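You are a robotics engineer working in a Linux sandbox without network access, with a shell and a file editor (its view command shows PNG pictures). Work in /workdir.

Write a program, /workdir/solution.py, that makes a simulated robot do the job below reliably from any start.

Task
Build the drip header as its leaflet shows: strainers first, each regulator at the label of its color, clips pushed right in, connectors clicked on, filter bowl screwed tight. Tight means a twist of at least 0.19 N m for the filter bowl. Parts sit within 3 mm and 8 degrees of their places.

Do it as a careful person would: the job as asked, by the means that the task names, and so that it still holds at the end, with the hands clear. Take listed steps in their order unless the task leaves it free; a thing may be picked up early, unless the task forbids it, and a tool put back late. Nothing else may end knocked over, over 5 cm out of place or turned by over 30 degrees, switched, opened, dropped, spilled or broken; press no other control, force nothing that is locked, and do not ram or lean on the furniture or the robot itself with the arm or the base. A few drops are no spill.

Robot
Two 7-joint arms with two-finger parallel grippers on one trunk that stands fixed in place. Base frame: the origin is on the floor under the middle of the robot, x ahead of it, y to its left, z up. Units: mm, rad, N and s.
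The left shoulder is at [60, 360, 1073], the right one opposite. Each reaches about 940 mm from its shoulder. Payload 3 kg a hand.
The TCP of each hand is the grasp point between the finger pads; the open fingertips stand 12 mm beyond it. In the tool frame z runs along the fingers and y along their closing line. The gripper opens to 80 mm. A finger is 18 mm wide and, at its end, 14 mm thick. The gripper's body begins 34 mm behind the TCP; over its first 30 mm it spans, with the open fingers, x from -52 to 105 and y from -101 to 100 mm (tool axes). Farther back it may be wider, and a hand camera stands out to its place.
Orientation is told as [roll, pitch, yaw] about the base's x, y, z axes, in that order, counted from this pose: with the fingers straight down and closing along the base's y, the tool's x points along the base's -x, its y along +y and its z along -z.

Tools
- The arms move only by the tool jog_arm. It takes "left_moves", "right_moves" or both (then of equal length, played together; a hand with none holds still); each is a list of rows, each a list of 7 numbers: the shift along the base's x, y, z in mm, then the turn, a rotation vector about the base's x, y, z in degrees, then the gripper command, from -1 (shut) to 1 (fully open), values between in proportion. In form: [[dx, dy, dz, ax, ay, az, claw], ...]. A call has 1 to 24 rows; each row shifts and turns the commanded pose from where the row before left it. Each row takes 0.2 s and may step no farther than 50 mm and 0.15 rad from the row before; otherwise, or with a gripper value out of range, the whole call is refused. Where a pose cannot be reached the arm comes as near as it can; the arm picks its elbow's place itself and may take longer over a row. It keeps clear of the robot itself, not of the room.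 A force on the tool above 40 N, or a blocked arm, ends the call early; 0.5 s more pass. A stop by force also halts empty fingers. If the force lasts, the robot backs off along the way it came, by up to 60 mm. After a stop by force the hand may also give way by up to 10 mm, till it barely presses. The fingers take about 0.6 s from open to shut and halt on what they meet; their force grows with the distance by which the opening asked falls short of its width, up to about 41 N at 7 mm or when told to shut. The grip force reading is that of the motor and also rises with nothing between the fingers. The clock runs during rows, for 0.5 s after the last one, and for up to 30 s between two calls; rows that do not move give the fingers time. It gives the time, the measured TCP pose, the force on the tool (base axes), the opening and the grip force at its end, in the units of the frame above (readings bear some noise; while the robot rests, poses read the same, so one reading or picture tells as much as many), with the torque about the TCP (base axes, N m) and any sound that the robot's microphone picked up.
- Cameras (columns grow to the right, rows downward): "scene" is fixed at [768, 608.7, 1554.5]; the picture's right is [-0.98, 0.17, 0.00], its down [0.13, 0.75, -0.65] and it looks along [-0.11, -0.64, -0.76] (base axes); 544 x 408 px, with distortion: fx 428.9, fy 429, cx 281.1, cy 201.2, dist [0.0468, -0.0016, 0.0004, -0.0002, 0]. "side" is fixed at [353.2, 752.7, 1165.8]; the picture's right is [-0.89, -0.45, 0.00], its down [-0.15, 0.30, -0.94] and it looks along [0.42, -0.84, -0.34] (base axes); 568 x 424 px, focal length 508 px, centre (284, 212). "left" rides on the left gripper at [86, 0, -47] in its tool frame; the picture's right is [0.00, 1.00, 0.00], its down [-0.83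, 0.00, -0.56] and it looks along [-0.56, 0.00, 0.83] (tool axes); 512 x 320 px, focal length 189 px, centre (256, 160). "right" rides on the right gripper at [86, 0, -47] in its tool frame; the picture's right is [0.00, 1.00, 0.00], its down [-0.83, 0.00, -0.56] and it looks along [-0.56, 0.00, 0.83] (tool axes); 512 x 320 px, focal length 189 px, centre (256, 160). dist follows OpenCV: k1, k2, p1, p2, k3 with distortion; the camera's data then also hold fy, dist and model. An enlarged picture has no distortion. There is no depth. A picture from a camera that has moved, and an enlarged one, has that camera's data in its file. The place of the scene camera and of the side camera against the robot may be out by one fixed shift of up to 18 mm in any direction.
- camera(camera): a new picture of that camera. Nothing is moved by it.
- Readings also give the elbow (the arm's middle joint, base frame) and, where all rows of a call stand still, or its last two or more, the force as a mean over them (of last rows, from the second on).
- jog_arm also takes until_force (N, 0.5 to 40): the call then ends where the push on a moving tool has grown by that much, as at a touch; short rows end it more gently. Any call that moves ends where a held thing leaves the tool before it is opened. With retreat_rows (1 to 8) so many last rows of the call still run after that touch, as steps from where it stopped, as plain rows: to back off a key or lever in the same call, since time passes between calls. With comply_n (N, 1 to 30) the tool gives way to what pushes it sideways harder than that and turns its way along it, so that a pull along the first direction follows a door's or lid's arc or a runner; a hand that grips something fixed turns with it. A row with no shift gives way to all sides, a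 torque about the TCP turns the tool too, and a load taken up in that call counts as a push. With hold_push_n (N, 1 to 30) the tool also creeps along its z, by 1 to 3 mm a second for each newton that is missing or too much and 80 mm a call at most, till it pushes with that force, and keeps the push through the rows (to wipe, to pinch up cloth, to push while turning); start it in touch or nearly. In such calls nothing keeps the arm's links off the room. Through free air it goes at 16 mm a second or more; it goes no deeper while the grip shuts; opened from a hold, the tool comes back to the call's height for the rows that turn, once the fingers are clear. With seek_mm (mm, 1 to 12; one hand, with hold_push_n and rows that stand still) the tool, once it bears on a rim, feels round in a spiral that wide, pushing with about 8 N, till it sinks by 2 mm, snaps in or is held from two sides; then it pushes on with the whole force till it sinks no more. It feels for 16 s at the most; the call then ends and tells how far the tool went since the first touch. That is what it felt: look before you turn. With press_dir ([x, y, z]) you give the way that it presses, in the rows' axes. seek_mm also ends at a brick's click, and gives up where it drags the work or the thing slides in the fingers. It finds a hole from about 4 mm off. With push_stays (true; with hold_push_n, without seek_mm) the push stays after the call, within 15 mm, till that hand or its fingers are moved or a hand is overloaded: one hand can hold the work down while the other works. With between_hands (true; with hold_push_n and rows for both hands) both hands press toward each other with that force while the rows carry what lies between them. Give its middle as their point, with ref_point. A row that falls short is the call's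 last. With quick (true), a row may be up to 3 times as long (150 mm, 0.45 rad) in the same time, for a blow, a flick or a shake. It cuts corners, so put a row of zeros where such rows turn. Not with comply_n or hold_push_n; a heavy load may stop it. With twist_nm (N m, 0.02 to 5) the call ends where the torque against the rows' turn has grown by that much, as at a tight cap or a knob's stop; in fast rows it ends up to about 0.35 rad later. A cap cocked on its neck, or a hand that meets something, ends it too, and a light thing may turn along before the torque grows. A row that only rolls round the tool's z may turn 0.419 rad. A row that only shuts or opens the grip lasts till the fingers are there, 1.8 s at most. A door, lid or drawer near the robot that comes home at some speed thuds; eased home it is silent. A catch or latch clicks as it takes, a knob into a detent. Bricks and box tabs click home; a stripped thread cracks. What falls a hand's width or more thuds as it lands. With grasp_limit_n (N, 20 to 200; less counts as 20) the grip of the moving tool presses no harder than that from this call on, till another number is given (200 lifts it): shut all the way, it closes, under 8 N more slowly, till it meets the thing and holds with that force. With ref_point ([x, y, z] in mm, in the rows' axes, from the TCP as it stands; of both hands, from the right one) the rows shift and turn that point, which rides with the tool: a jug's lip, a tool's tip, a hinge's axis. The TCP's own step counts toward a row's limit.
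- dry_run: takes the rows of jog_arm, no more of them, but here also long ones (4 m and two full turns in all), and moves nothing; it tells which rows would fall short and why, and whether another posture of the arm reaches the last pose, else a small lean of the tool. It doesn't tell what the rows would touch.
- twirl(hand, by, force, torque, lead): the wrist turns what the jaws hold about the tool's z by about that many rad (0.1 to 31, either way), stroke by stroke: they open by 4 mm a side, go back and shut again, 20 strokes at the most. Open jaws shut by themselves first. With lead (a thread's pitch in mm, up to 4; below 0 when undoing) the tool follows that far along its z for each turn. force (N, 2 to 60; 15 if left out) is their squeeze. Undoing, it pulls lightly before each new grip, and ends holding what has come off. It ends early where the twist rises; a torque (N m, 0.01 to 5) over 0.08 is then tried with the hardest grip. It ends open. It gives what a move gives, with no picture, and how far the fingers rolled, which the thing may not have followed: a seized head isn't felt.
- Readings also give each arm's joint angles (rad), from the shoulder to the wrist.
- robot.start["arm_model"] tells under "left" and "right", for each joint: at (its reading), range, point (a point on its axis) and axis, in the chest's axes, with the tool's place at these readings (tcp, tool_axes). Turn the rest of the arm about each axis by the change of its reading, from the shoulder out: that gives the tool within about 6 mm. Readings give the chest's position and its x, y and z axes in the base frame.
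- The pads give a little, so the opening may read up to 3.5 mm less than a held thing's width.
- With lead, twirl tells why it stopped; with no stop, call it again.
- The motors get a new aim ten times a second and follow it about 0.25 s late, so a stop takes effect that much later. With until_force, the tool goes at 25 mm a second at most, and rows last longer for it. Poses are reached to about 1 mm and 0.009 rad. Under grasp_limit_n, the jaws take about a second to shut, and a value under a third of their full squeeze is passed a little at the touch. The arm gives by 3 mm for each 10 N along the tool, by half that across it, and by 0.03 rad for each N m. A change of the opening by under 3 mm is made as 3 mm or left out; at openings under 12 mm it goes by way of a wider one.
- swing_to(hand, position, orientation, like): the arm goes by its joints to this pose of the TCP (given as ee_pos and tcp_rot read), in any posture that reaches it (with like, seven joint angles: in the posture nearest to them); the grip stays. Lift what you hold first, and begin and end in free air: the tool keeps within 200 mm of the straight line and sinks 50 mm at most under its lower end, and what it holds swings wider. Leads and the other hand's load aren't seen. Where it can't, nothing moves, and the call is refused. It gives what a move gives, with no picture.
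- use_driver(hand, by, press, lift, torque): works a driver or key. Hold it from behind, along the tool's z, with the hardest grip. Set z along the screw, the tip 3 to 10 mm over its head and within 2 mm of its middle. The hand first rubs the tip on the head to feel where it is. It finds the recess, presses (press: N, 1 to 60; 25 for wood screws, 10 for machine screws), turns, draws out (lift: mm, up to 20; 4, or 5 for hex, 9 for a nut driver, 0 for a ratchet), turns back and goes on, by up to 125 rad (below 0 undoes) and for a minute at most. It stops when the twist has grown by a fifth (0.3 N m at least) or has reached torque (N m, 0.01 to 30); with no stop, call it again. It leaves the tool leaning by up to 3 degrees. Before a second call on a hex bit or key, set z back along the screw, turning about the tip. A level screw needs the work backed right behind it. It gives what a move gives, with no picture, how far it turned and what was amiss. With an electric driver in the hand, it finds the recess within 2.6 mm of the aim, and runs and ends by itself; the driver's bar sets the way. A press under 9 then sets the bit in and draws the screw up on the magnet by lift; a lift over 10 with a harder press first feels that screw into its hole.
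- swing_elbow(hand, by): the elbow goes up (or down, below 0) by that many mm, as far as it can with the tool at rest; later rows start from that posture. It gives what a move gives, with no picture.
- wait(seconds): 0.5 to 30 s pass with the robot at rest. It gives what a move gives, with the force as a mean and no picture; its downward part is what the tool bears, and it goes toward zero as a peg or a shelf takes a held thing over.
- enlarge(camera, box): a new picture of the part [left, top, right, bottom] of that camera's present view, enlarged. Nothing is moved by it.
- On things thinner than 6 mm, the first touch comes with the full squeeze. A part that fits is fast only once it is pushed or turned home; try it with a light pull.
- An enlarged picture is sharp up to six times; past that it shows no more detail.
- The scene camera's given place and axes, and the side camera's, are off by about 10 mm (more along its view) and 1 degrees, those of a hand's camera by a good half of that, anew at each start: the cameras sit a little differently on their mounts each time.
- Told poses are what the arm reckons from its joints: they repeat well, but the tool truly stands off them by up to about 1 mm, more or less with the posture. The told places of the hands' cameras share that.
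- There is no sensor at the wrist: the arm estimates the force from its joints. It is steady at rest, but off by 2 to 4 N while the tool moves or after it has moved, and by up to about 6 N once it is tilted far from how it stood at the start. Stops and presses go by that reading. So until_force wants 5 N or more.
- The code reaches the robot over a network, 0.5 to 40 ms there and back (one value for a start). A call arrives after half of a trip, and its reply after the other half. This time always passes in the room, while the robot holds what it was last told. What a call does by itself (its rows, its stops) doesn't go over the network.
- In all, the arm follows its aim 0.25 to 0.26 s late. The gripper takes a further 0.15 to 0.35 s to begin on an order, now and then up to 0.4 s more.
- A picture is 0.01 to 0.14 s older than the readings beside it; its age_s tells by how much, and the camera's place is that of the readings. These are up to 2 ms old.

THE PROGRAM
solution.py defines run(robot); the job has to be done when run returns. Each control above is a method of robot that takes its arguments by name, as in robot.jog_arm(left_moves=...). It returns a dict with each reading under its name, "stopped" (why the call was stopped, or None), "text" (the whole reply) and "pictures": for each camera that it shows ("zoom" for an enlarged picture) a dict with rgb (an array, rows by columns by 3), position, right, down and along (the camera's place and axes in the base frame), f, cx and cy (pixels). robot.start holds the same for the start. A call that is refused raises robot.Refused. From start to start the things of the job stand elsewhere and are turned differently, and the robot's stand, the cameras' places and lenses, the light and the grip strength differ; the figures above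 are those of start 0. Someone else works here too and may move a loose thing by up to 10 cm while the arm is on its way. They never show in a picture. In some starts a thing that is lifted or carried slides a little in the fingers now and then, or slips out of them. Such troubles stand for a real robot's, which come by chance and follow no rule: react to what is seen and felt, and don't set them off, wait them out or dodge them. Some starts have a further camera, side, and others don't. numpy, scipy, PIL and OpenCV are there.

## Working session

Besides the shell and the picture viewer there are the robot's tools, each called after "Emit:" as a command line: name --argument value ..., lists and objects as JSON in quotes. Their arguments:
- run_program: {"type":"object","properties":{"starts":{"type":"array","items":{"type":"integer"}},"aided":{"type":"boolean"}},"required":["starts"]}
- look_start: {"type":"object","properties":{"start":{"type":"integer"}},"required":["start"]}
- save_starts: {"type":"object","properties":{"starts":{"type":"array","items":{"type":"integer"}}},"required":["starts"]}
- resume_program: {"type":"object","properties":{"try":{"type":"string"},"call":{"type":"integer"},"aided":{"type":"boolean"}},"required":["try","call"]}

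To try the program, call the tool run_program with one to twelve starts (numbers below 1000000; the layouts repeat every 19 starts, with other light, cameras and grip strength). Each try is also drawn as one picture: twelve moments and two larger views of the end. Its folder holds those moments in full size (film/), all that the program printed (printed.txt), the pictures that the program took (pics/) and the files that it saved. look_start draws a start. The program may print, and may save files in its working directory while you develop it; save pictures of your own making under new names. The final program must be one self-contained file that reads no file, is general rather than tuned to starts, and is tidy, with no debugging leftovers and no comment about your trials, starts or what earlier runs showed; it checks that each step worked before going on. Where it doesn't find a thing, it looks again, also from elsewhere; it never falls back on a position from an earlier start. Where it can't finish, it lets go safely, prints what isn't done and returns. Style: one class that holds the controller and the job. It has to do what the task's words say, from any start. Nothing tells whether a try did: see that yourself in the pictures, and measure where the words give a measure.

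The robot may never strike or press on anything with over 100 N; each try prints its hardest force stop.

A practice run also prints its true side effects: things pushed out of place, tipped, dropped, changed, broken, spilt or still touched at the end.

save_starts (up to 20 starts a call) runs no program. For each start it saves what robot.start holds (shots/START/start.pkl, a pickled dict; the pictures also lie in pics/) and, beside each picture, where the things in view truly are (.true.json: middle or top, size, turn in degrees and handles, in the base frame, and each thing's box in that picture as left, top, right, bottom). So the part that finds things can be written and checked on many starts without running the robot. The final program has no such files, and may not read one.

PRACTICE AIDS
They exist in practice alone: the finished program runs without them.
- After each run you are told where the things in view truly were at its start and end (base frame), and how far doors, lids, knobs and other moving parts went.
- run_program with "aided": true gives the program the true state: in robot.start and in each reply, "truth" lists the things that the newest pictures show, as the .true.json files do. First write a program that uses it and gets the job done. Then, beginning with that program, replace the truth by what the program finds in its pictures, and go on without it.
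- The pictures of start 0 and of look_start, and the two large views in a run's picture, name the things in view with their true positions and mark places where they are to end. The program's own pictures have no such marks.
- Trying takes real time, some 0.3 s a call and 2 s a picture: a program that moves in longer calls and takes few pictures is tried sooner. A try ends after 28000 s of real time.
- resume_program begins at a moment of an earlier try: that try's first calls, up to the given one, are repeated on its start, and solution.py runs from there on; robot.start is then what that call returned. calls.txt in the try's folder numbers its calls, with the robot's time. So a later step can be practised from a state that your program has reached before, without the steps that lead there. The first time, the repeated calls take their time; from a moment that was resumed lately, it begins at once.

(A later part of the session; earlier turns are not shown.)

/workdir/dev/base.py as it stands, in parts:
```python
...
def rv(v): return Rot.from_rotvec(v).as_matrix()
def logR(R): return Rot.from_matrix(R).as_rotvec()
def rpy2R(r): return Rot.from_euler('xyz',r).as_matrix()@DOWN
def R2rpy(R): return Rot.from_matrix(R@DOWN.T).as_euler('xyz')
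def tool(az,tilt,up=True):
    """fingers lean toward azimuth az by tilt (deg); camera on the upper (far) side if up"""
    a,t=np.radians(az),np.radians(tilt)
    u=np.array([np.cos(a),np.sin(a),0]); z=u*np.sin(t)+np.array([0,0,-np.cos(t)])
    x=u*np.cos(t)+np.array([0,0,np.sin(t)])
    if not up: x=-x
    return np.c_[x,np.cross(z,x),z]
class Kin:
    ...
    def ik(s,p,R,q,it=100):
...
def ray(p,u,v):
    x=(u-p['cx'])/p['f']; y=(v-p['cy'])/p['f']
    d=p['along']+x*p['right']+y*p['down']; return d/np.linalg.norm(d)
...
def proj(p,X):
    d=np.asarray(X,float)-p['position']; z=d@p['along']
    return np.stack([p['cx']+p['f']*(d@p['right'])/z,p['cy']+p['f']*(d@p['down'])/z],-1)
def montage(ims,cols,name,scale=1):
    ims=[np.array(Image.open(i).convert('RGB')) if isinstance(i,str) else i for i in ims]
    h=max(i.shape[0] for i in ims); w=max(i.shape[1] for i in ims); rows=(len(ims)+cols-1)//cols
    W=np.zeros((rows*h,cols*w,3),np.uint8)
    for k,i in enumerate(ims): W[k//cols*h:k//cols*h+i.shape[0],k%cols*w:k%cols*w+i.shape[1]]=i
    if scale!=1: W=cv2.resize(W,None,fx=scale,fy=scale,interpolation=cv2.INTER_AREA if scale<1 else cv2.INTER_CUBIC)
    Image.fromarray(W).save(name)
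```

View /workdir/m1.png

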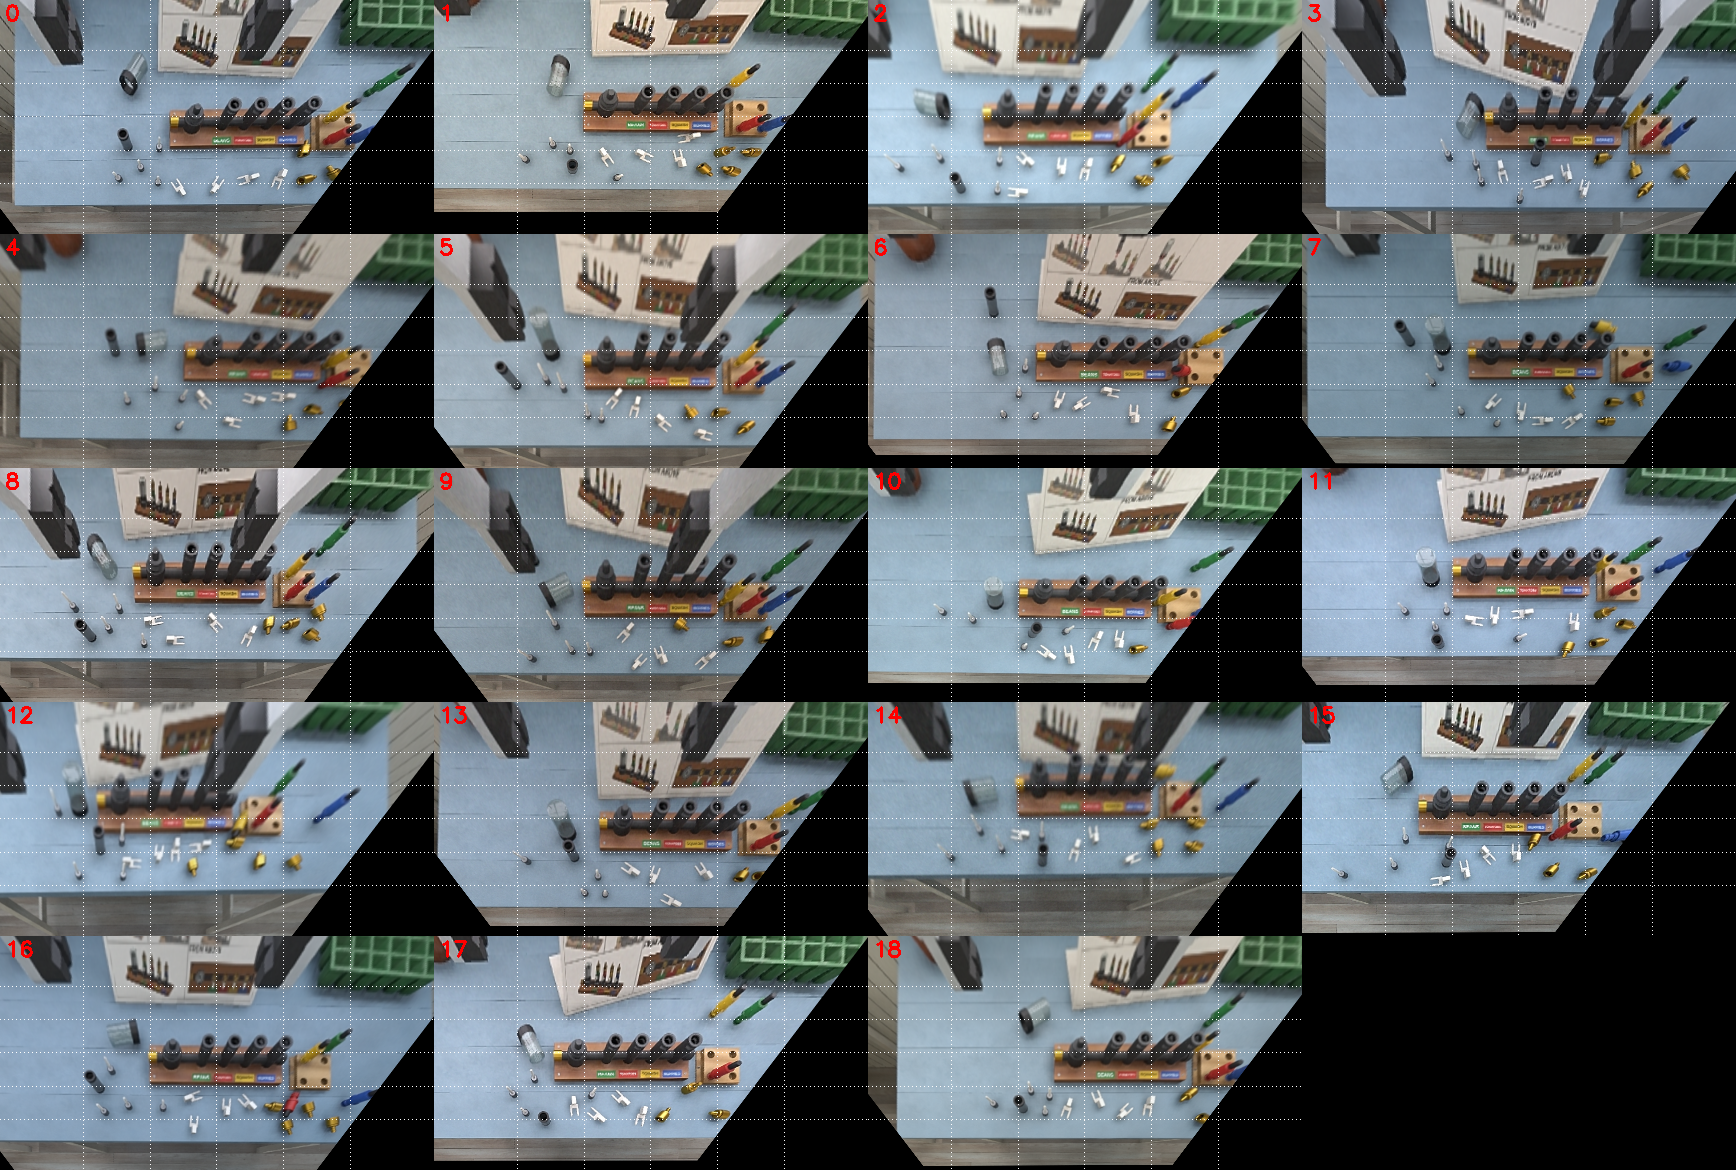

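```bash
cd /workdir; cat > solution.py <<'E'
import sys; sys.path.insert(0,'/workdir/dev')
from base import *
def run(robot):
    def z(cam,x,y,w=48,h=36):
        return robot.enlarge(camera=cam,box=[x-w,y-h,x+w,y+h])['pictures']['zoom']['rgb']
    ims=[z('side',*c) for c in [(95,300),(215,335),(320,318),(235,265),(290,225),(335,192)]]
    montage(ims,3,'a.png')
    ims=[z('side',335,60,90,67),z('side',465,60,80,60),z('scene',380,150,90,67),z('scene',232,250,45,34),z('scene',232,185,45,34),z('scene',240,125,45,34)]
    montage(ims,3,'b.png')
E
```

```text
(no output)
```

Emit:
run_program --starts '[0]' --aided true

```text
start 0: the program crashed; ended at 1 s after 7 calls; force stops 0; side effects: none; picture: runs/004_start0/film.png
truly, at the start (base frame, mm): mesh strainer middle [715.0, 183.0, 769.0], turned -63.0 degrees; green flow regulator middle [877.0, -457.0, 777.0], turned -88.0 degrees; locking clip middle [592.0, 121.0, 749.0], turned -57.0 degrees; mesh strainer middle [607.0, 186.0, 769.0], turned 81.0 degrees; red flow regulator middle [723.0, -318.0, 781.0], turned -90.0 degrees; locking clip middle [599.0, 5.0, 749.0], turned -123.0 degrees; mesh strainer middle [653.0, 240.0, 769.0], turned 64.0 degrees; yellow flow regulator middle [787.0, -318.0, 781.0], turned -90.0 degrees; locking clip middle [618.0, -90.0, 749.0], turned 16.0 degrees; mesh strainer middle [621.0, 308.0, 769.0], turned -49.0 degrees; blue flow regulator middle [723.0, -382.0, 781.0], turned -90.0 degrees; locking clip middle [615.0, -186.0, 749.0], turned 68.0 degrees; filter screen middle [725.0, 282.0, 770.0], turned -137.0 degrees; hose connector middle [707.0, -256.0, 753.0], turned 77.0 degrees; hose connector middle [634.0, -339.0, 753.0], turned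 130.0 degrees; hose connector middle [613.0, -266.0, 753.0], turned 15.0 degrees
truly, at the end (base frame, mm): mesh strainer middle [715.0, 183.0, 769.0], turned -63.0 degrees; green flow regulator middle [877.0, -457.0, 777.0], turned -88.0 degrees; locking clip middle [592.0, 121.0, 749.0], turned -57.0 degrees; mesh strainer middle [607.0, 186.0, 769.0], turned 81.0 degrees; red flow regulator middle [723.0, -318.0, 781.0], turned -90.0 degrees; locking clip middle [599.0, 5.0, 749.0], turned -123.0 degrees; mesh strainer middle [653.0, 240.0, 769.0], turned 64.0 degrees; yellow flow regulator middle [787.0, -318.0, 781.0], turned -90.0 degrees; locking clip middle [618.0, -90.0, 749.0], turned 16.0 degrees; mesh strainer middle [621.0, 308.0, 769.0], turned -49.0 degrees; blue flow regulator middle [723.0, -382.0, 781.0], turned -90.0 degrees; locking clip middle [615.0, -186.0, 749.0], turned 68.0 degrees; filter screen middle [725.0, 282.0, 770.0], turned -137.0 degrees; hose connector middle [707.0, -256.0, 753.0], turned 77.0 degrees; hose connector middle [634.0, -339.0, 753.0], turned 130.0 degrees; hose connector middle [613.0, -266.0, 753.0], turned 15.0 degrees
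Traceback (most recent call last):
  File "solution.py", line 8, in run
    ims=[z('side',335,60,90,67),z('side',465,60,80,60),z('scene',380,150,90,67),z('scene',232,250,45,34),z('scene',232,185,45,34),z('scene',240,125,45,34)]
         ~^^^^^^^^^^^^^^^^^^^^^
  File "solution.py", line 5, in z
    return robot.enlarge(camera=cam,box=[x-w,y-h,x+w,y+h])['pictures']['zoom']['rgb']
           ~~~~~~~~~~~~~^^^^^^^^^^^^^^^^^^^^^^^^^^^^^^^^^^
Refused: -7 is not a number from 0 to 424
```

View /workdir/runs/004_start0/a.png

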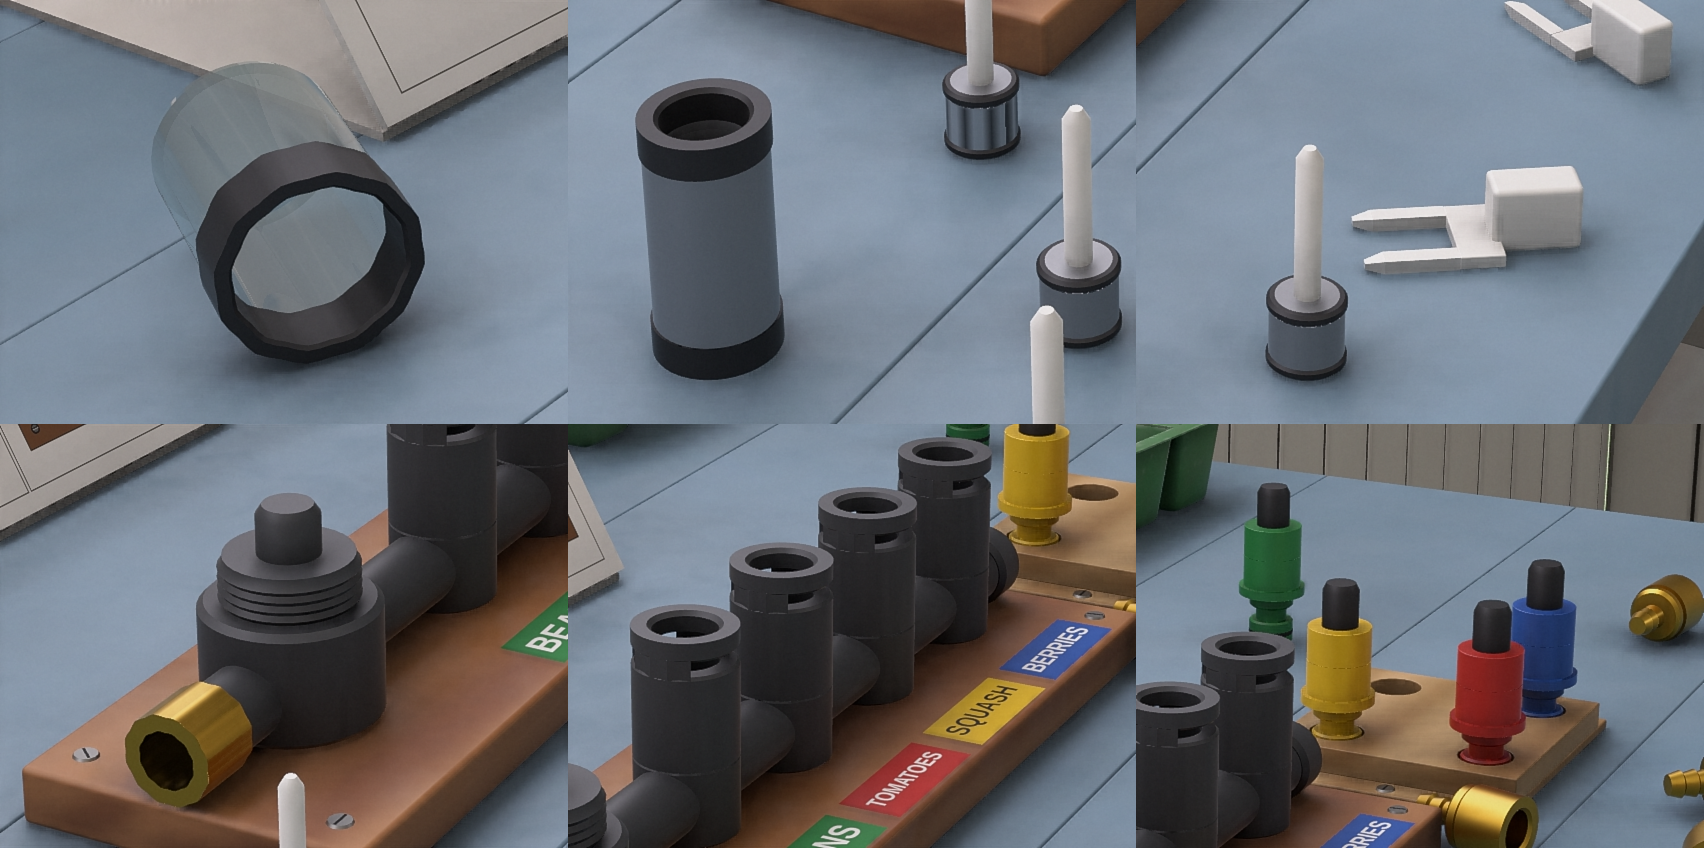

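```bash
cd /workdir; cat >> dev/base.py <<'E'
class Dev:
    def __init__(s,robot):
        s.r=robot; s.st=dict(robot.start); s.log=[]
        s.kin={h:Kin(pickle.load(open('/workdir/shots/0/start.pkl','rb')),h) for h in('left','right')}
        s.claw={h:s.st[h+'_opening']/40-1 for h in ('left','right')}
    def upd(s,r):
        s.st.update({k:v for k,v in r.items() if k!='pictures'}); return r
    def pose(s,h): return np.array(s.st[h+'_ee_pos']),rpy2R(s.st[h+'_tcp_rot'])
    def show(s,h,tag=''):
        t=s.st; print(tag,'t',t['time'],h[0],t[h+'_ee_pos'],t[h+'_tcp_rot'],'F',t[h+'_force'],'T',t[h+'_wrist_torque'],'op',t[h+'_opening'],t[h+'_finger_force'],'stop:',t.get('stopped'),[l for l in t['text'].split('\n') if not l.startswith(('left_','right_','time','chest'))])
    def jog(s,h,rows,**k): return s.upd(s.r.jog_arm(**{h+'_moves':[[float(x) for x in r] for r in rows]},**k))
    def line(s,h,p,R=None,step=40,**k):
        p0,R0=s.pose(h); R=R0 if R is None else R
        w=logR(R@R0.T); d=np.array(p)-p0
        n=max(1,int(np.ceil(max(np.linalg.norm(d)/step,np.linalg.norm(w)/.14))))
        rows=[[*(d/n),*np.degrees(w/n),s.claw[h]]]*n
        for i in range(0,n,24):
            r=s.jog(h,rows[i:i+24],**k)
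            if r['stopped']: break
        return r
    def grip(s,h,mm,**k):
        s.claw[h]=mm/40-1; return s.jog(h,[[0]*6+[s.claw[h]]]*2,**k)
    def swing(s,h,p,R):
        K=s.kin[h]; best=None
        for q7 in(-3,-1.5,0,1.5):
            q0=np.array([.3,.4,0,1.5,0,1.,q7]); q,ok=K.ik(np.array(p,float),R,q0)
            c=np.sum((q-q0)[:6]**2)
            if ok and(best is None or c<best[0]): best=(c,q)
        if best is None: print('no ik',p); return None
        try: return s.upd(s.r.swing_to(hand=h,position=[float(x) for x in p],orientation=[float(x) for x in R2rpy(R)],like=[float(x) for x in best[1]]))
        except s.r.Refused as e: print('refused',p,e)
    def pic(s,cam,X=None,zoom=1,tag=''):
        if zoom==1: p=s.r.camera(camera=cam)['pictures'][cam]
        else:
            if cam in('left','right'):
                pp,R=s.pose(cam); c=dict(position=pp+R@[86,0,-47],right=R@[0,1,0],down=R@[-.83,0,-.56],along=R@[-.56,0,.83],f=189,cx=256,cy=160); W,H=512,320
            else: c=s.r.start['pictures'][cam] if cam in s.r.start.get('pictures',{}) else s.fixed[cam]; H,W=c['rgb'].shape[:2]
            u,v=proj(c,X); w,hh=W/zoom/2,H/zoom/2; u=np.clip(u,w,W-w); v=np.clip(v,hh,H-hh)
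            p=s.r.enlarge(camera=cam,box=[max(0,float(u-w)),max(0,float(v-hh)),min(W,float(u+w)),min(H,float(v+hh))])['pictures']['zoom']
        p=dict(p,cam=cam,tag=tag,poses={h:s.pose(h) for h in('left','right')},open={h:s.st[h+'_opening'] for h in('left','right')})
        s.log.append(p); return p
    def save(s,name='log.pkl'): pickle.dump(s.log,open(name,'wb'))
def campose(target,dist,az,tilt,up=True):
    """tool pose whose camera looks at target from dist"""
    R=tool(az,tilt,up); c=np.array(target,float)-dist*(R@[-.56,0,.83]); return c-R@[86,0,-47],R
E
cat > solution.py <<'E'
import sys; sys.path.insert(0,'/workdir/dev')
from base import *
def run(robot):
    d=Dev(robot); h='left'
    # gripper portraits for the side camera
    P=np.array([640,150,930.])
    for az in (26.6,116.6):
        d.swing(h,P,tool(az+180,0)); d.show(h)
        d.pic('side',P+[0,0,110],1.7,'grip')
        if az<30: d.grip(h,0); d.pic('side',P+[0,0,30],5,'grip'); d.grip(h,80)
    d.grip(h,30); d.pic('side',P+[0,0,30],5,'grip'); d.grip(h,80)
    T=np.array([770,20,780.])
    for dist,az,tilt,up in [(260,-25,35,False),(240,-30,10,False),(280,-25,40,True),(250,-70,45,True),(250,10,55,True),(260,-30,70,True),(260,-75,20,False)]:
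        p,R=campose(T,dist,az,tilt,up)
        if d.swing(h,p,R):
            d.show(h); d.pic(h,tag='hdr'); d.pic(h,T+[0,50,0],2.5,'hdr'); d.pic(h,T+[0,-90,0],2.5,'hdr')
    d.save()
E
```

```text
(no output)
```

Emit:
run_program --starts '[0]' --aided true

```text
start 0: the program ran to its end; ended at 42 s after 34 calls; force stops 0; side effects: none; picture: runs/005_start0/film.png
truly, at the start (base frame, mm): mesh strainer middle [715.0, 183.0, 769.0], turned -63.0 degrees; green flow regulator middle [877.0, -457.0, 777.0], turned -88.0 degrees; locking clip middle [592.0, 121.0, 749.0], turned -57.0 degrees; mesh strainer middle [607.0, 186.0, 769.0], turned 81.0 degrees; red flow regulator middle [723.0, -318.0, 781.0], turned -90.0 degrees; locking clip middle [599.0, 5.0, 749.0], turned -123.0 degrees; mesh strainer middle [653.0, 240.0, 769.0], turned 64.0 degrees; yellow flow regulator middle [787.0, -318.0, 781.0], turned -90.0 degrees; locking clip middle [618.0, -90.0, 749.0], turned 16.0 degrees; mesh strainer middle [621.0, 308.0, 769.0], turned -49.0 degrees; blue flow regulator middle [723.0, -382.0, 781.0], turned -90.0 degrees; locking clip middle [615.0, -186.0, 749.0], turned 68.0 degrees; filter screen middle [725.0, 282.0, 770.0], turned -137.0 degrees; hose connector middle [707.0, -256.0, 753.0], turned 77.0 degrees; hose connector middle [634.0, -339.0, 753.0], turned 130.0 degrees; hose connector middle [613.0, -266.0, 753.0], turned 15.0 degrees
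truly, at the end (base frame, mm): mesh strainer middle [715.0, 183.0, 769.0], turned -63.0 degrees; green flow regulator middle [877.0, -457.0, 777.0], turned -88.0 degrees; locking clip middle [592.0, 121.0, 749.0], turned -57.0 degrees; mesh strainer middle [607.0, 186.0, 769.0], turned 81.0 degrees; red flow regulator middle [723.0, -318.0, 781.0], turned -90.0 degrees; locking clip middle [599.0, 5.0, 749.0], turned -123.0 degrees; mesh strainer middle [653.0, 240.0, 769.0], turned 64.0 degrees; yellow flow regulator middle [787.0, -318.0, 781.0], turned -90.0 degrees; locking clip middle [618.0, -90.0, 749.0], turned 16.0 degrees; mesh strainer middle [621.0, 308.0, 769.0], turned -49.0 degrees; blue flow regulator middle [723.0, -382.0, 781.0], turned -90.0 degrees; locking clip middle [615.0, -186.0, 749.0], turned 68.0 degrees; filter screen middle [725.0, 282.0, 770.0], turned -137.0 degrees; hose connector middle [707.0, -256.0, 753.0], turned 77.0 degrees; hose connector middle [634.0, -339.0, 753.0], turned 130.0 degrees; hose connector middle [613.0, -266.0, 753.0], turned 15.0 degrees
 t 1.5 l [639.5, 149.6, 929.8] [0.004, 0.002, 0.464] F [0.1, 1.9, 2.1] T [-0.24, 0.07, -0.01] op 80.0 0.1 stop: None []
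 t 11.6 l [639.9, 149.9, 930.3] [0.0, 0.0, 2.032] F [0.4, 0.6, 0.5] T [-0.09, 0.3, -0.13] op 80.0 0.1 stop: None []
 t 20.4 l [637.9, 81.6, 884.5] [-0.004, -0.607, -0.438] F [0.8, 0.6, 0.4] T [-0.09, 0.05, -0.03] op 80.0 0.0 stop: None []
 t 22.5 l [705.8, 57.4, 921.3] [0.002, -0.174, -0.525] F [-0.3, 0.9, 1.2] T [0.1, 0.25, -0.3] op 80.0 0.0 stop: None []
 t 27.4 l [710.5, 47.3, 967.8] [-0.001, 0.702, 2.703] F [1.1, 0.9, -1.2] T [0.06, 0.39, -0.28] op 80.0 0.0 stop: None []
 t 34.2 l [744.6, 91.2, 931.6] [0.005, 0.786, 1.922] F [0.3, 1.8, -1.5] T [0.11, 0.08, -0.38] op 80.0 0.0 stop: None []
 t 38.5 l [670.8, 2.4, 916.8] [0.0, 0.962, -2.967] F [3.0, -0.5, -0.3] T [0.14, 0.34, -0.02] op 80.0 0.1 stop: None []
no ik [650.28  89.12 893.74]
 t 42.2 l [740.7, 129.8, 918.0] [0.004, -0.349, -1.309] F [0.1, 2.0, 0.2] T [0.05, 0.06, -0.35] op 80.0 0.1 stop: None []
```

```bash
cd /workdir; python3 - <<'E'
import sys; sys.path.insert(0,'/workdir/dev')
from base import *
L=pickle.load(open('runs/005_start0/log.pkl','rb'))
ims=[]
for k,p in enumerate([l for l in L if l['tag']=='grip']):
    im=cv2.resize(p['rgb'],None,fx=1.5,fy=1.5,interpolation=cv2.INTER_CUBIC); P,R=p['poses']['left']
    ax=0 if k<2 else 1
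    st=50 if p['f']<1000 else 10
    for a in range(-150,151,st):
        for z in range(-300,51,st):
            v=np.zeros(3); v[ax]=a; v[2]=z
            u=proj(p,P+R@v)*1.5
            cv2.circle(im,(int(u[0]),int(u[1])),2,(255,0,0) if a==0 or z==0 else (0,160,255),-1)
    ims.append(im)
montage(ims,2,'m1.png')
E
```

```text
(no output)
```

View /workdir/m1.png

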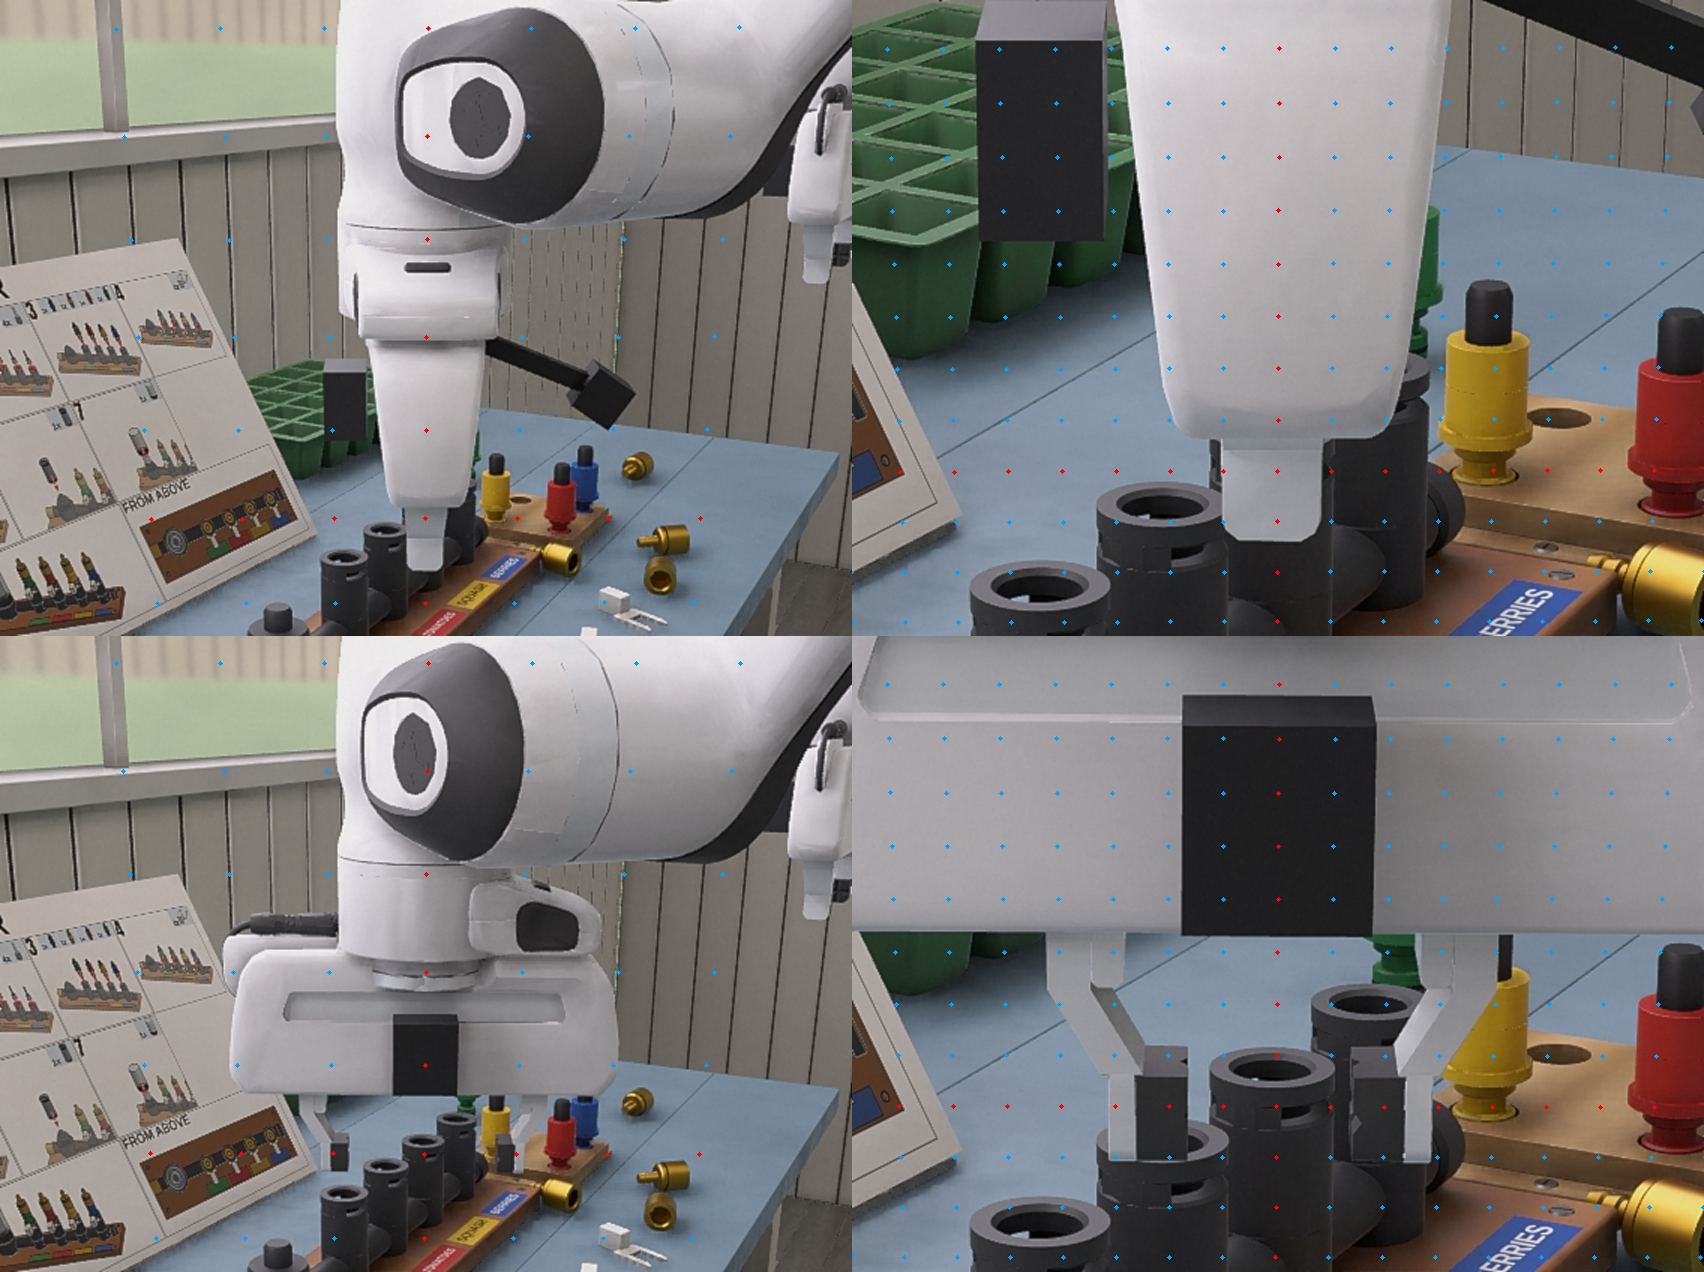

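```bash
cd /workdir; python3 - <<'E'
import sys; sys.path.insert(0,'/workdir/dev')
from base import *
L=pickle.load(open('runs/005_start0/log.pkl','rb'))
H=[l['rgb'] for l in L if l['tag']=='hdr']
montage(H[:15],3,'m1.png')
E
```

```text
(no output)
```

View /workdir/m1.png

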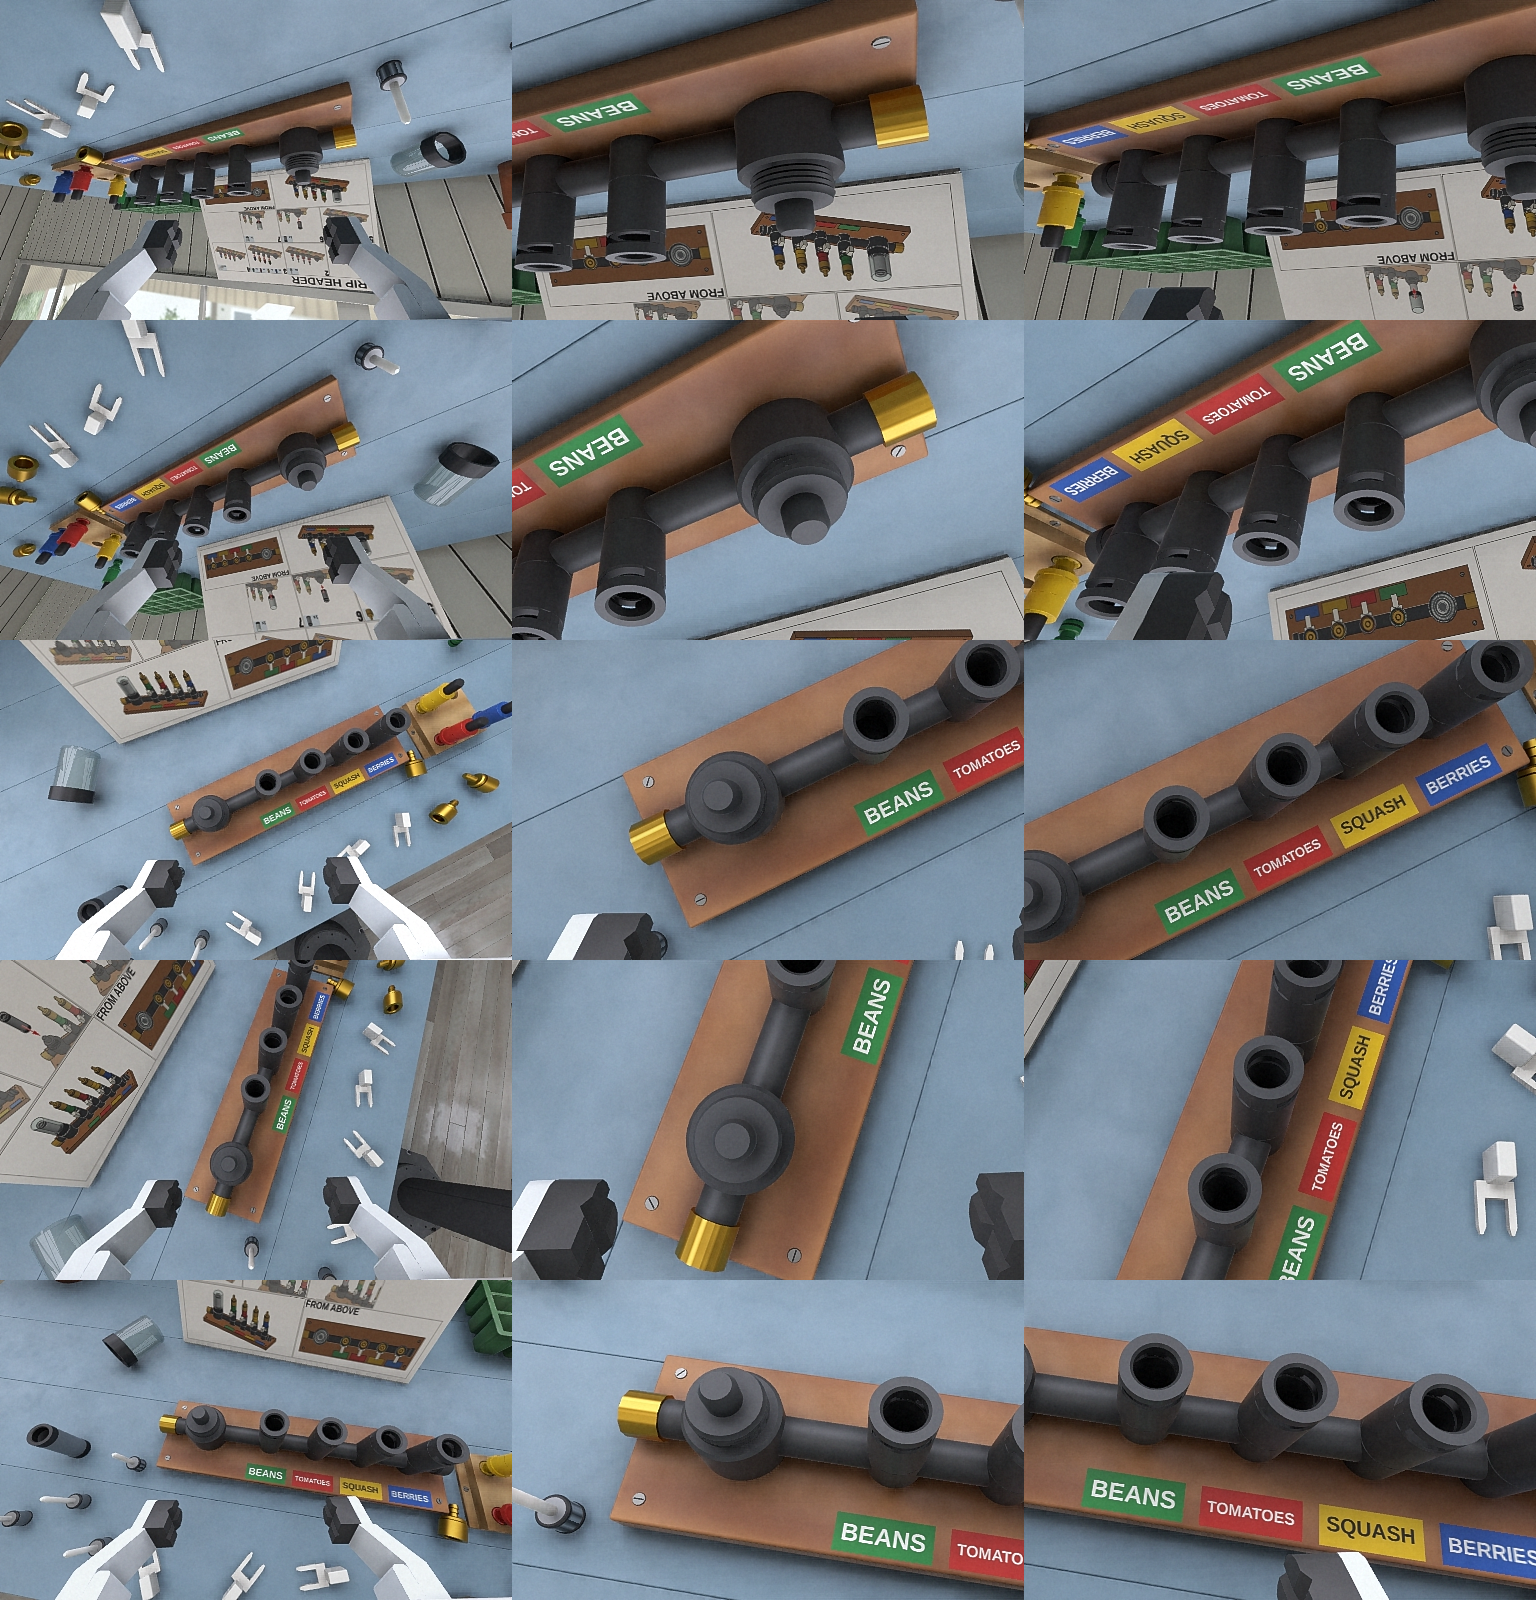

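```bash
cd /workdir; python3 - <<'E'
import sys; sys.path.insert(0,'/workdir/dev')
from base import *
L=pickle.load(open('runs/005_start0/log.pkl','rb'))
H=[l for l in L if l['tag']=='hdr']
def tri(*pts):
    A=np.zeros((3,3));b=np.zeros(3);rs=[]
    for x,y in pts:
        p=H[3*(y//320)+x//512]; d=ray(p,x%512,y%320); M=np.eye(3)-np.outer(d,d); A+=M; b+=M@p['position']; rs.append((M,p['position']))
    X=np.linalg.solve(A,b); return X,np.array([np.linalg.norm(M@(X-c)) for M,c in rs])
print('s1',tri((875,717),(904,1412),(630,603),(1226,1186-0) if 0 else (1176,818),(1226,1186),(636,256)))
print('s2',tri((1286,766),(1268,1069),(1299,1386),(1265,545),(1279,224)))
print('s3',tri((1396,713),(1455,1410),(1199,236)))
print('spig',tri((718,799),(735,1140),(713,1393),(810,526),(795,232)))
print('beans tl',tri((854,805),(841,1514),(642,445),(638,110)))
print('beans br',tri((943,810),(931,1560),(534,459),(547,116)))
print('board near-left',tri((686,927),(611,1519),(891,331),(914,7)))
print('board far-left',tri((624,771),(666,1356),(623,1222)))
print('screw',tri((700,899),(639,1498),(794,1255),(881,42)))
print('berr br',tri((1499,771),(1049,487)))
for l in H[::3]:
    P,R=l['poses']['left']; print(R.T@(l['position']-P), R.T@l['along'],R.T@l['right'],l['f'])
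E
```

```text
s1 (array([776.45,  -4.96, 822.76]), array([3.87, 4.88, 5.01, 3.24, 2.8 , 5.25]))
s2 (array([777.52, -69.43, 820.65]), array([3.6 , 2.47, 4.5 , 6.11, 2.87]))
s3 (array([ 777.92, -133.28,  821.9 ]), array([3.34, 1.51, 4.82]))
spig (array([773.09,  83.39, 819.7 ]), array([4.45, 3.4 , 5.22, 3.84, 5.  ]))
beans tl (array([738.56,  19.8 , 757.68]), array([7.31, 4.87, 2.64, 9.03]))
beans br (array([717.31, -28.58, 761.07]), array([3.94, 5.67, 4.74, 3.16]))
board near-left (array([720.38, 142.94, 763.45]), array([ 5.78,  6.78, 15.7 , 11.82]))
board far-left (array([824.02, 150.38, 756.66]), array([2.37, 3.75, 2.18]))
screw (array([730.43, 133.65, 757.43]), array([3.33, 4.4 , 2.09, 5.99]))
berr br (array([ 721.45, -219.55,  760.87]), array([7.06, 7.06]))
[ 85.54  -1.67 -47.71] [-0.56  0.    0.83] [-0.  1. -0.] 189.1
[ 85.7   -1.12 -47.76] [-0.56 -0.    0.83] [-0.  1.  0.] 189.1
[ 86.66   1.37 -47.73] [-0.56 -0.    0.83] [0. 1. 0.] 189.1
[ 86.74   1.31 -47.15] [-0.56  0.    0.83] [0. 1. 0.] 189.1
[ 85.9    1.29 -48.15] [-0.56 -0.    0.83] [-0.  1.  0.] 189.1
[ 84.58  -0.84 -47.81] [-0.56 -0.    0.83] [0. 1. 0.] 189.1
```

```bash
cd /workdir; cat > dev/geo.py <<'E'
from base import *
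from scipy.optimize import least_squares
from scipy.ndimage import map_coordinates
def circle(c,r,n=24):
    a=np.arange(n)*2*np.pi/n; e=np.c_[np.cos(a),np.sin(a),0*a]
    return np.array(c)+r*e, np.c_[-np.sin(a),np.cos(a),0*a]
def seg(a,b,n):
    a,b=np.array(a,float),np.array(b,float); t=(np.arange(n)+.5)/n
    return a+np.outer(t,b-a), np.tile((b-a)/np.linalg.norm(b-a),(n,1))
def sil(c,r,z0,z1,cam,n=5):
    d=cam[:2]-np.array(c[:2]); D=np.linalg.norm(d); a=np.arctan2(d[1],d[0]); b=np.arccos(min(1,r/D))
    return [seg([c[0]+r*np.cos(a+s*b),c[1]+r*np.sin(a+s*b),z0],[c[0]+r*np.cos(a+s*b),c[1]+r*np.sin(a+s*b),z1],n) for s in(-1,1)]
def edges(img,uv,nrm,rng):
    t=np.arange(-rng,rng+.01,.5); tg=np.c_[-nrm[:,1],nrm[:,0]]
    pr=0
    for o in(-1,0,1):
        P=(uv+o*tg)[:,None]+t[None,:,None]*nrm[:,None]
        pr=pr+cv2.remap(img,(P[...,0]-.5).astype(np.float32),(P[...,1]-.5).astype(np.float32),cv2.INTER_LINEAR,borderMode=cv2.BORDER_REPLICATE)
    g=np.linalg.norm(pr[:,2:]-pr[:,:-2],axis=2)/3; t=t[1:-1]
    k=np.clip(np.argmax(g*np.exp(-.5*(t/rng)**2*2),1),1,len(t)-2); i=np.arange(len(k))
    a,b,c=g[i,k-1],g[i,k],g[i,k+1]; off=t[k]+.25*np.clip((a-c)/(a-2*b+c-1e-6),-2,2)
    return off,b
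E
cat > dev/fit1.py <<'E'
import sys; from geo import *
L=pickle.load(open('/workdir/runs/005_start0/log.pkl','rb'))
H=[l for l in L if l['tag']=='hdr']
for p in H: p['im']=cv2.GaussianBlur(p['rgb'].astype(np.float32),(0,0),.7)
mode=sys.argv[1]
G0=dict(x=775,y=-5,yaw=0,zb=757,zs=822,pitch=64,ro=16,ri=11,lx0=-58,lx1=-38,lw=27,fy=88,zp=820,rp=7,rb=24,zf=790,rt=19,zt=805,c0=0,c1=0,c2=0,c3=0,c4=0,c5=0,df=0)
N=list(G0)
def cam(p,g):
    if mode=='A':
        P,R=p['poses']['left']; C=np.c_[[0,1,0],[-.8277,0,-.5612],[-.5612,0,.8277]]; pos=P+R@[86,0,-47]; Rc=R@C
    else:
        pos=p['position']; Rc=np.c_[p['right'],p['down'],p['along']]
    pos=pos+Rc@[g['c0'],g['c1'],g['c2']]; Rc=Rc@rv(np.radians([g['c3'],g['c4'],g['c5']]))
    return dict(position=pos,right=Rc[:,0],down=Rc[:,1],along=Rc[:,2],f=p['f']*(1+g['df']/100),cx=p['cx'],cy=p['cy'])
def pts(g,c):
    R=rv([0,0,np.radians(g['yaw'])]); o=np.array([g['x'],g['y'],0]); cb=R.T@(c['position']-o); E=[]
    for k in range(4):
        y=-k*g['pitch']; z=g['zb']; q=[[g['lx0'],y-g['lw'],z],[g['lx1'],y-g['lw'],z],[g['lx1'],y+g['lw'],z],[g['lx0'],y+g['lw'],z]]
        E+=[seg(q[i],q[(i+1)%4],[4,10][i%2]) for i in range(4)]
        E+=[circle([0,y,g['zs']],g['ro']),circle([0,y,g['zs']],g['ri'])]
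    E+=[circle([0,g['fy'],g['zp']],g['rp']),circle([0,g['fy'],g['zf']],g['rb']),circle([0,g['fy'],g['zt']],g['rt'])]
    P=np.vstack([e[0] for e in E]);T=np.vstack([e[1] for e in E])
    return P@R.T+o,T@R.T,P,cb
def vis(g,P,cb):
    d=cb-P; d/=np.linalg.norm(d,axis=1)[:,None]; S=P[:,None]+np.arange(1,100,1.5)[None,:,None]*d[:,None]; hid=np.zeros(S.shape[:2],bool)
    for y,r,z in [(-k*g['pitch'],g['ro'],g['zs']) for k in range(4)]+[(g['fy'],g['rp']+1,g['zp']),(g['fy'],g['rb'],g['zf']),(g['fy'],g['rt'],g['zt'])]:
        hid|=(np.hypot(S[...,0],S[...,1]-y)<r)&(S[...,2]<z)
    return ~hid.any(1)
g=dict(G0)
for it,rmm in enumerate([6,6,5,4,4,3,3,2,2,1.5,1.5,1,1,1]):
    obs=[]
    for p in H:
        c=cam(p,g); P,T,Pb,cb=pts(g,c); uv=proj(c,P); tg=proj(c,P+.1*T)-uv; tg/=np.linalg.norm(tg,axis=1)[:,None]; n=np.c_[-tg[:,1],tg[:,0]]
        dep=(P-c['position'])@c['along']; ok=vis(g,Pb,cb)&(uv>3).all(1)&(uv<[509,317]).all(1)&(dep>10)
        sc=c['f']/np.median(dep[ok]); off,st=edges(p['im'],uv,n,max(2,round(rmm*sc))); ok&=st>4
        obs.append((ok,(uv+off[:,None]*n)[ok],n[ok],c['f']/dep[ok]))
    free=['x','y','c0','c1','c2','c3','c4','c5','zb','zs'] if it<3 else N
    def res(v,split=False):
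        gg=dict(g,**dict(zip(free,v))); r=[]
        for p,(ok,t,n,sc) in zip(H,obs):
            c=cam(p,gg); r.append(((proj(c,pts(gg,c)[0][ok])-t)*n).sum(1)/sc)
        return r if split else np.concatenate(r)
    v=np.array([g[k] for k in free],float)
    for _ in range(4):
        r=res(v); J=np.stack([(res(v+1e-3*e)-r)/1e-3 for e in np.eye(len(v))],1); w=1/(1+(r/(rmm/3))**2)
        v=v-np.linalg.solve(J.T@(w[:,None]*J)+1e-3*np.eye(len(v)),J.T@(w*r))
    g.update(zip(free,v))
print(mode,{k:round(float(x),2) for k,x in g.items()}); print('med',np.median(np.abs(res(v))),np.array([np.median(np.abs(r)) for r in res(v,True)]))
ims=[]
for p in [H[i] for i in(1,2,4,5,7,8)]:
    im=p['rgb'].copy(); c=cam(p,g); P,T,Pb,cb=pts(g,c)
    for u in proj(c,P)[vis(g,Pb,cb)]: cv2.circle(im,(int(u[0]),int(u[1])),1,(255,0,255),-1)
    ims.append(im)
montage(ims,3,'/workdir/m1.png')
E
cd dev; python3 fit1.py A & python3 fit1.py B; wait
```

```text
B {'x': 774.58, 'y': -6.18, 'yaw': 0.16, 'zb': 758.06, 'zs': 827.84, 'pitch': 66.18, 'ro': 17.34, 'ri': 11.54, 'lx0': -60.77, 'lx1': -43.3, 'lw': 28.46, 'fy': 91.54, 'zp': 823.87, 'rp': 7.57, 'rb': 27.41, 'zf': 792.38, 'rt': 19.6, 'zt': 808.69, 'c0': 0.49, 'c1': 1.16, 'c2': -10.19, 'c3': -0.1, 'c4': 0.85, 'c5': 0.64, 'df': -0.58}
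med 0.21982996957887038 [0.56 0.1  0.13 0.23 0.17 0.22 0.25 0.13 0.17 0.37 0.26 0.29 0.18 0.25 0.21 0.62 0.17 0.14]
A {'x': 775.12, 'y': -5.35, 'yaw': -0.06, 'zb': 757.93, 'zs': 828.0, 'pitch': 66.22, 'ro': 17.36, 'ri': 11.59, 'lx0': -60.44, 'lx1': -43.07, 'lw': 28.49, 'fy': 91.8, 'zp': 824.07, 'rp': 7.62, 'rb': 27.47, 'zf': 792.46, 'rt': 19.66, 'zt': 808.81, 'c0': 1.19, 'c1': 2.07, 'c2': -12.1, 'c3': -0.08, 'c4': 0.67, 'c5': 0.81, 'df': -0.2}
med 0.23147646490652607 [0.57 0.11 0.15 0.27 0.09 0.26 0.31 0.3  0.29 0.26 0.13 0.19 0.19 0.23 0.21 0.58 0.13 0.15]
```

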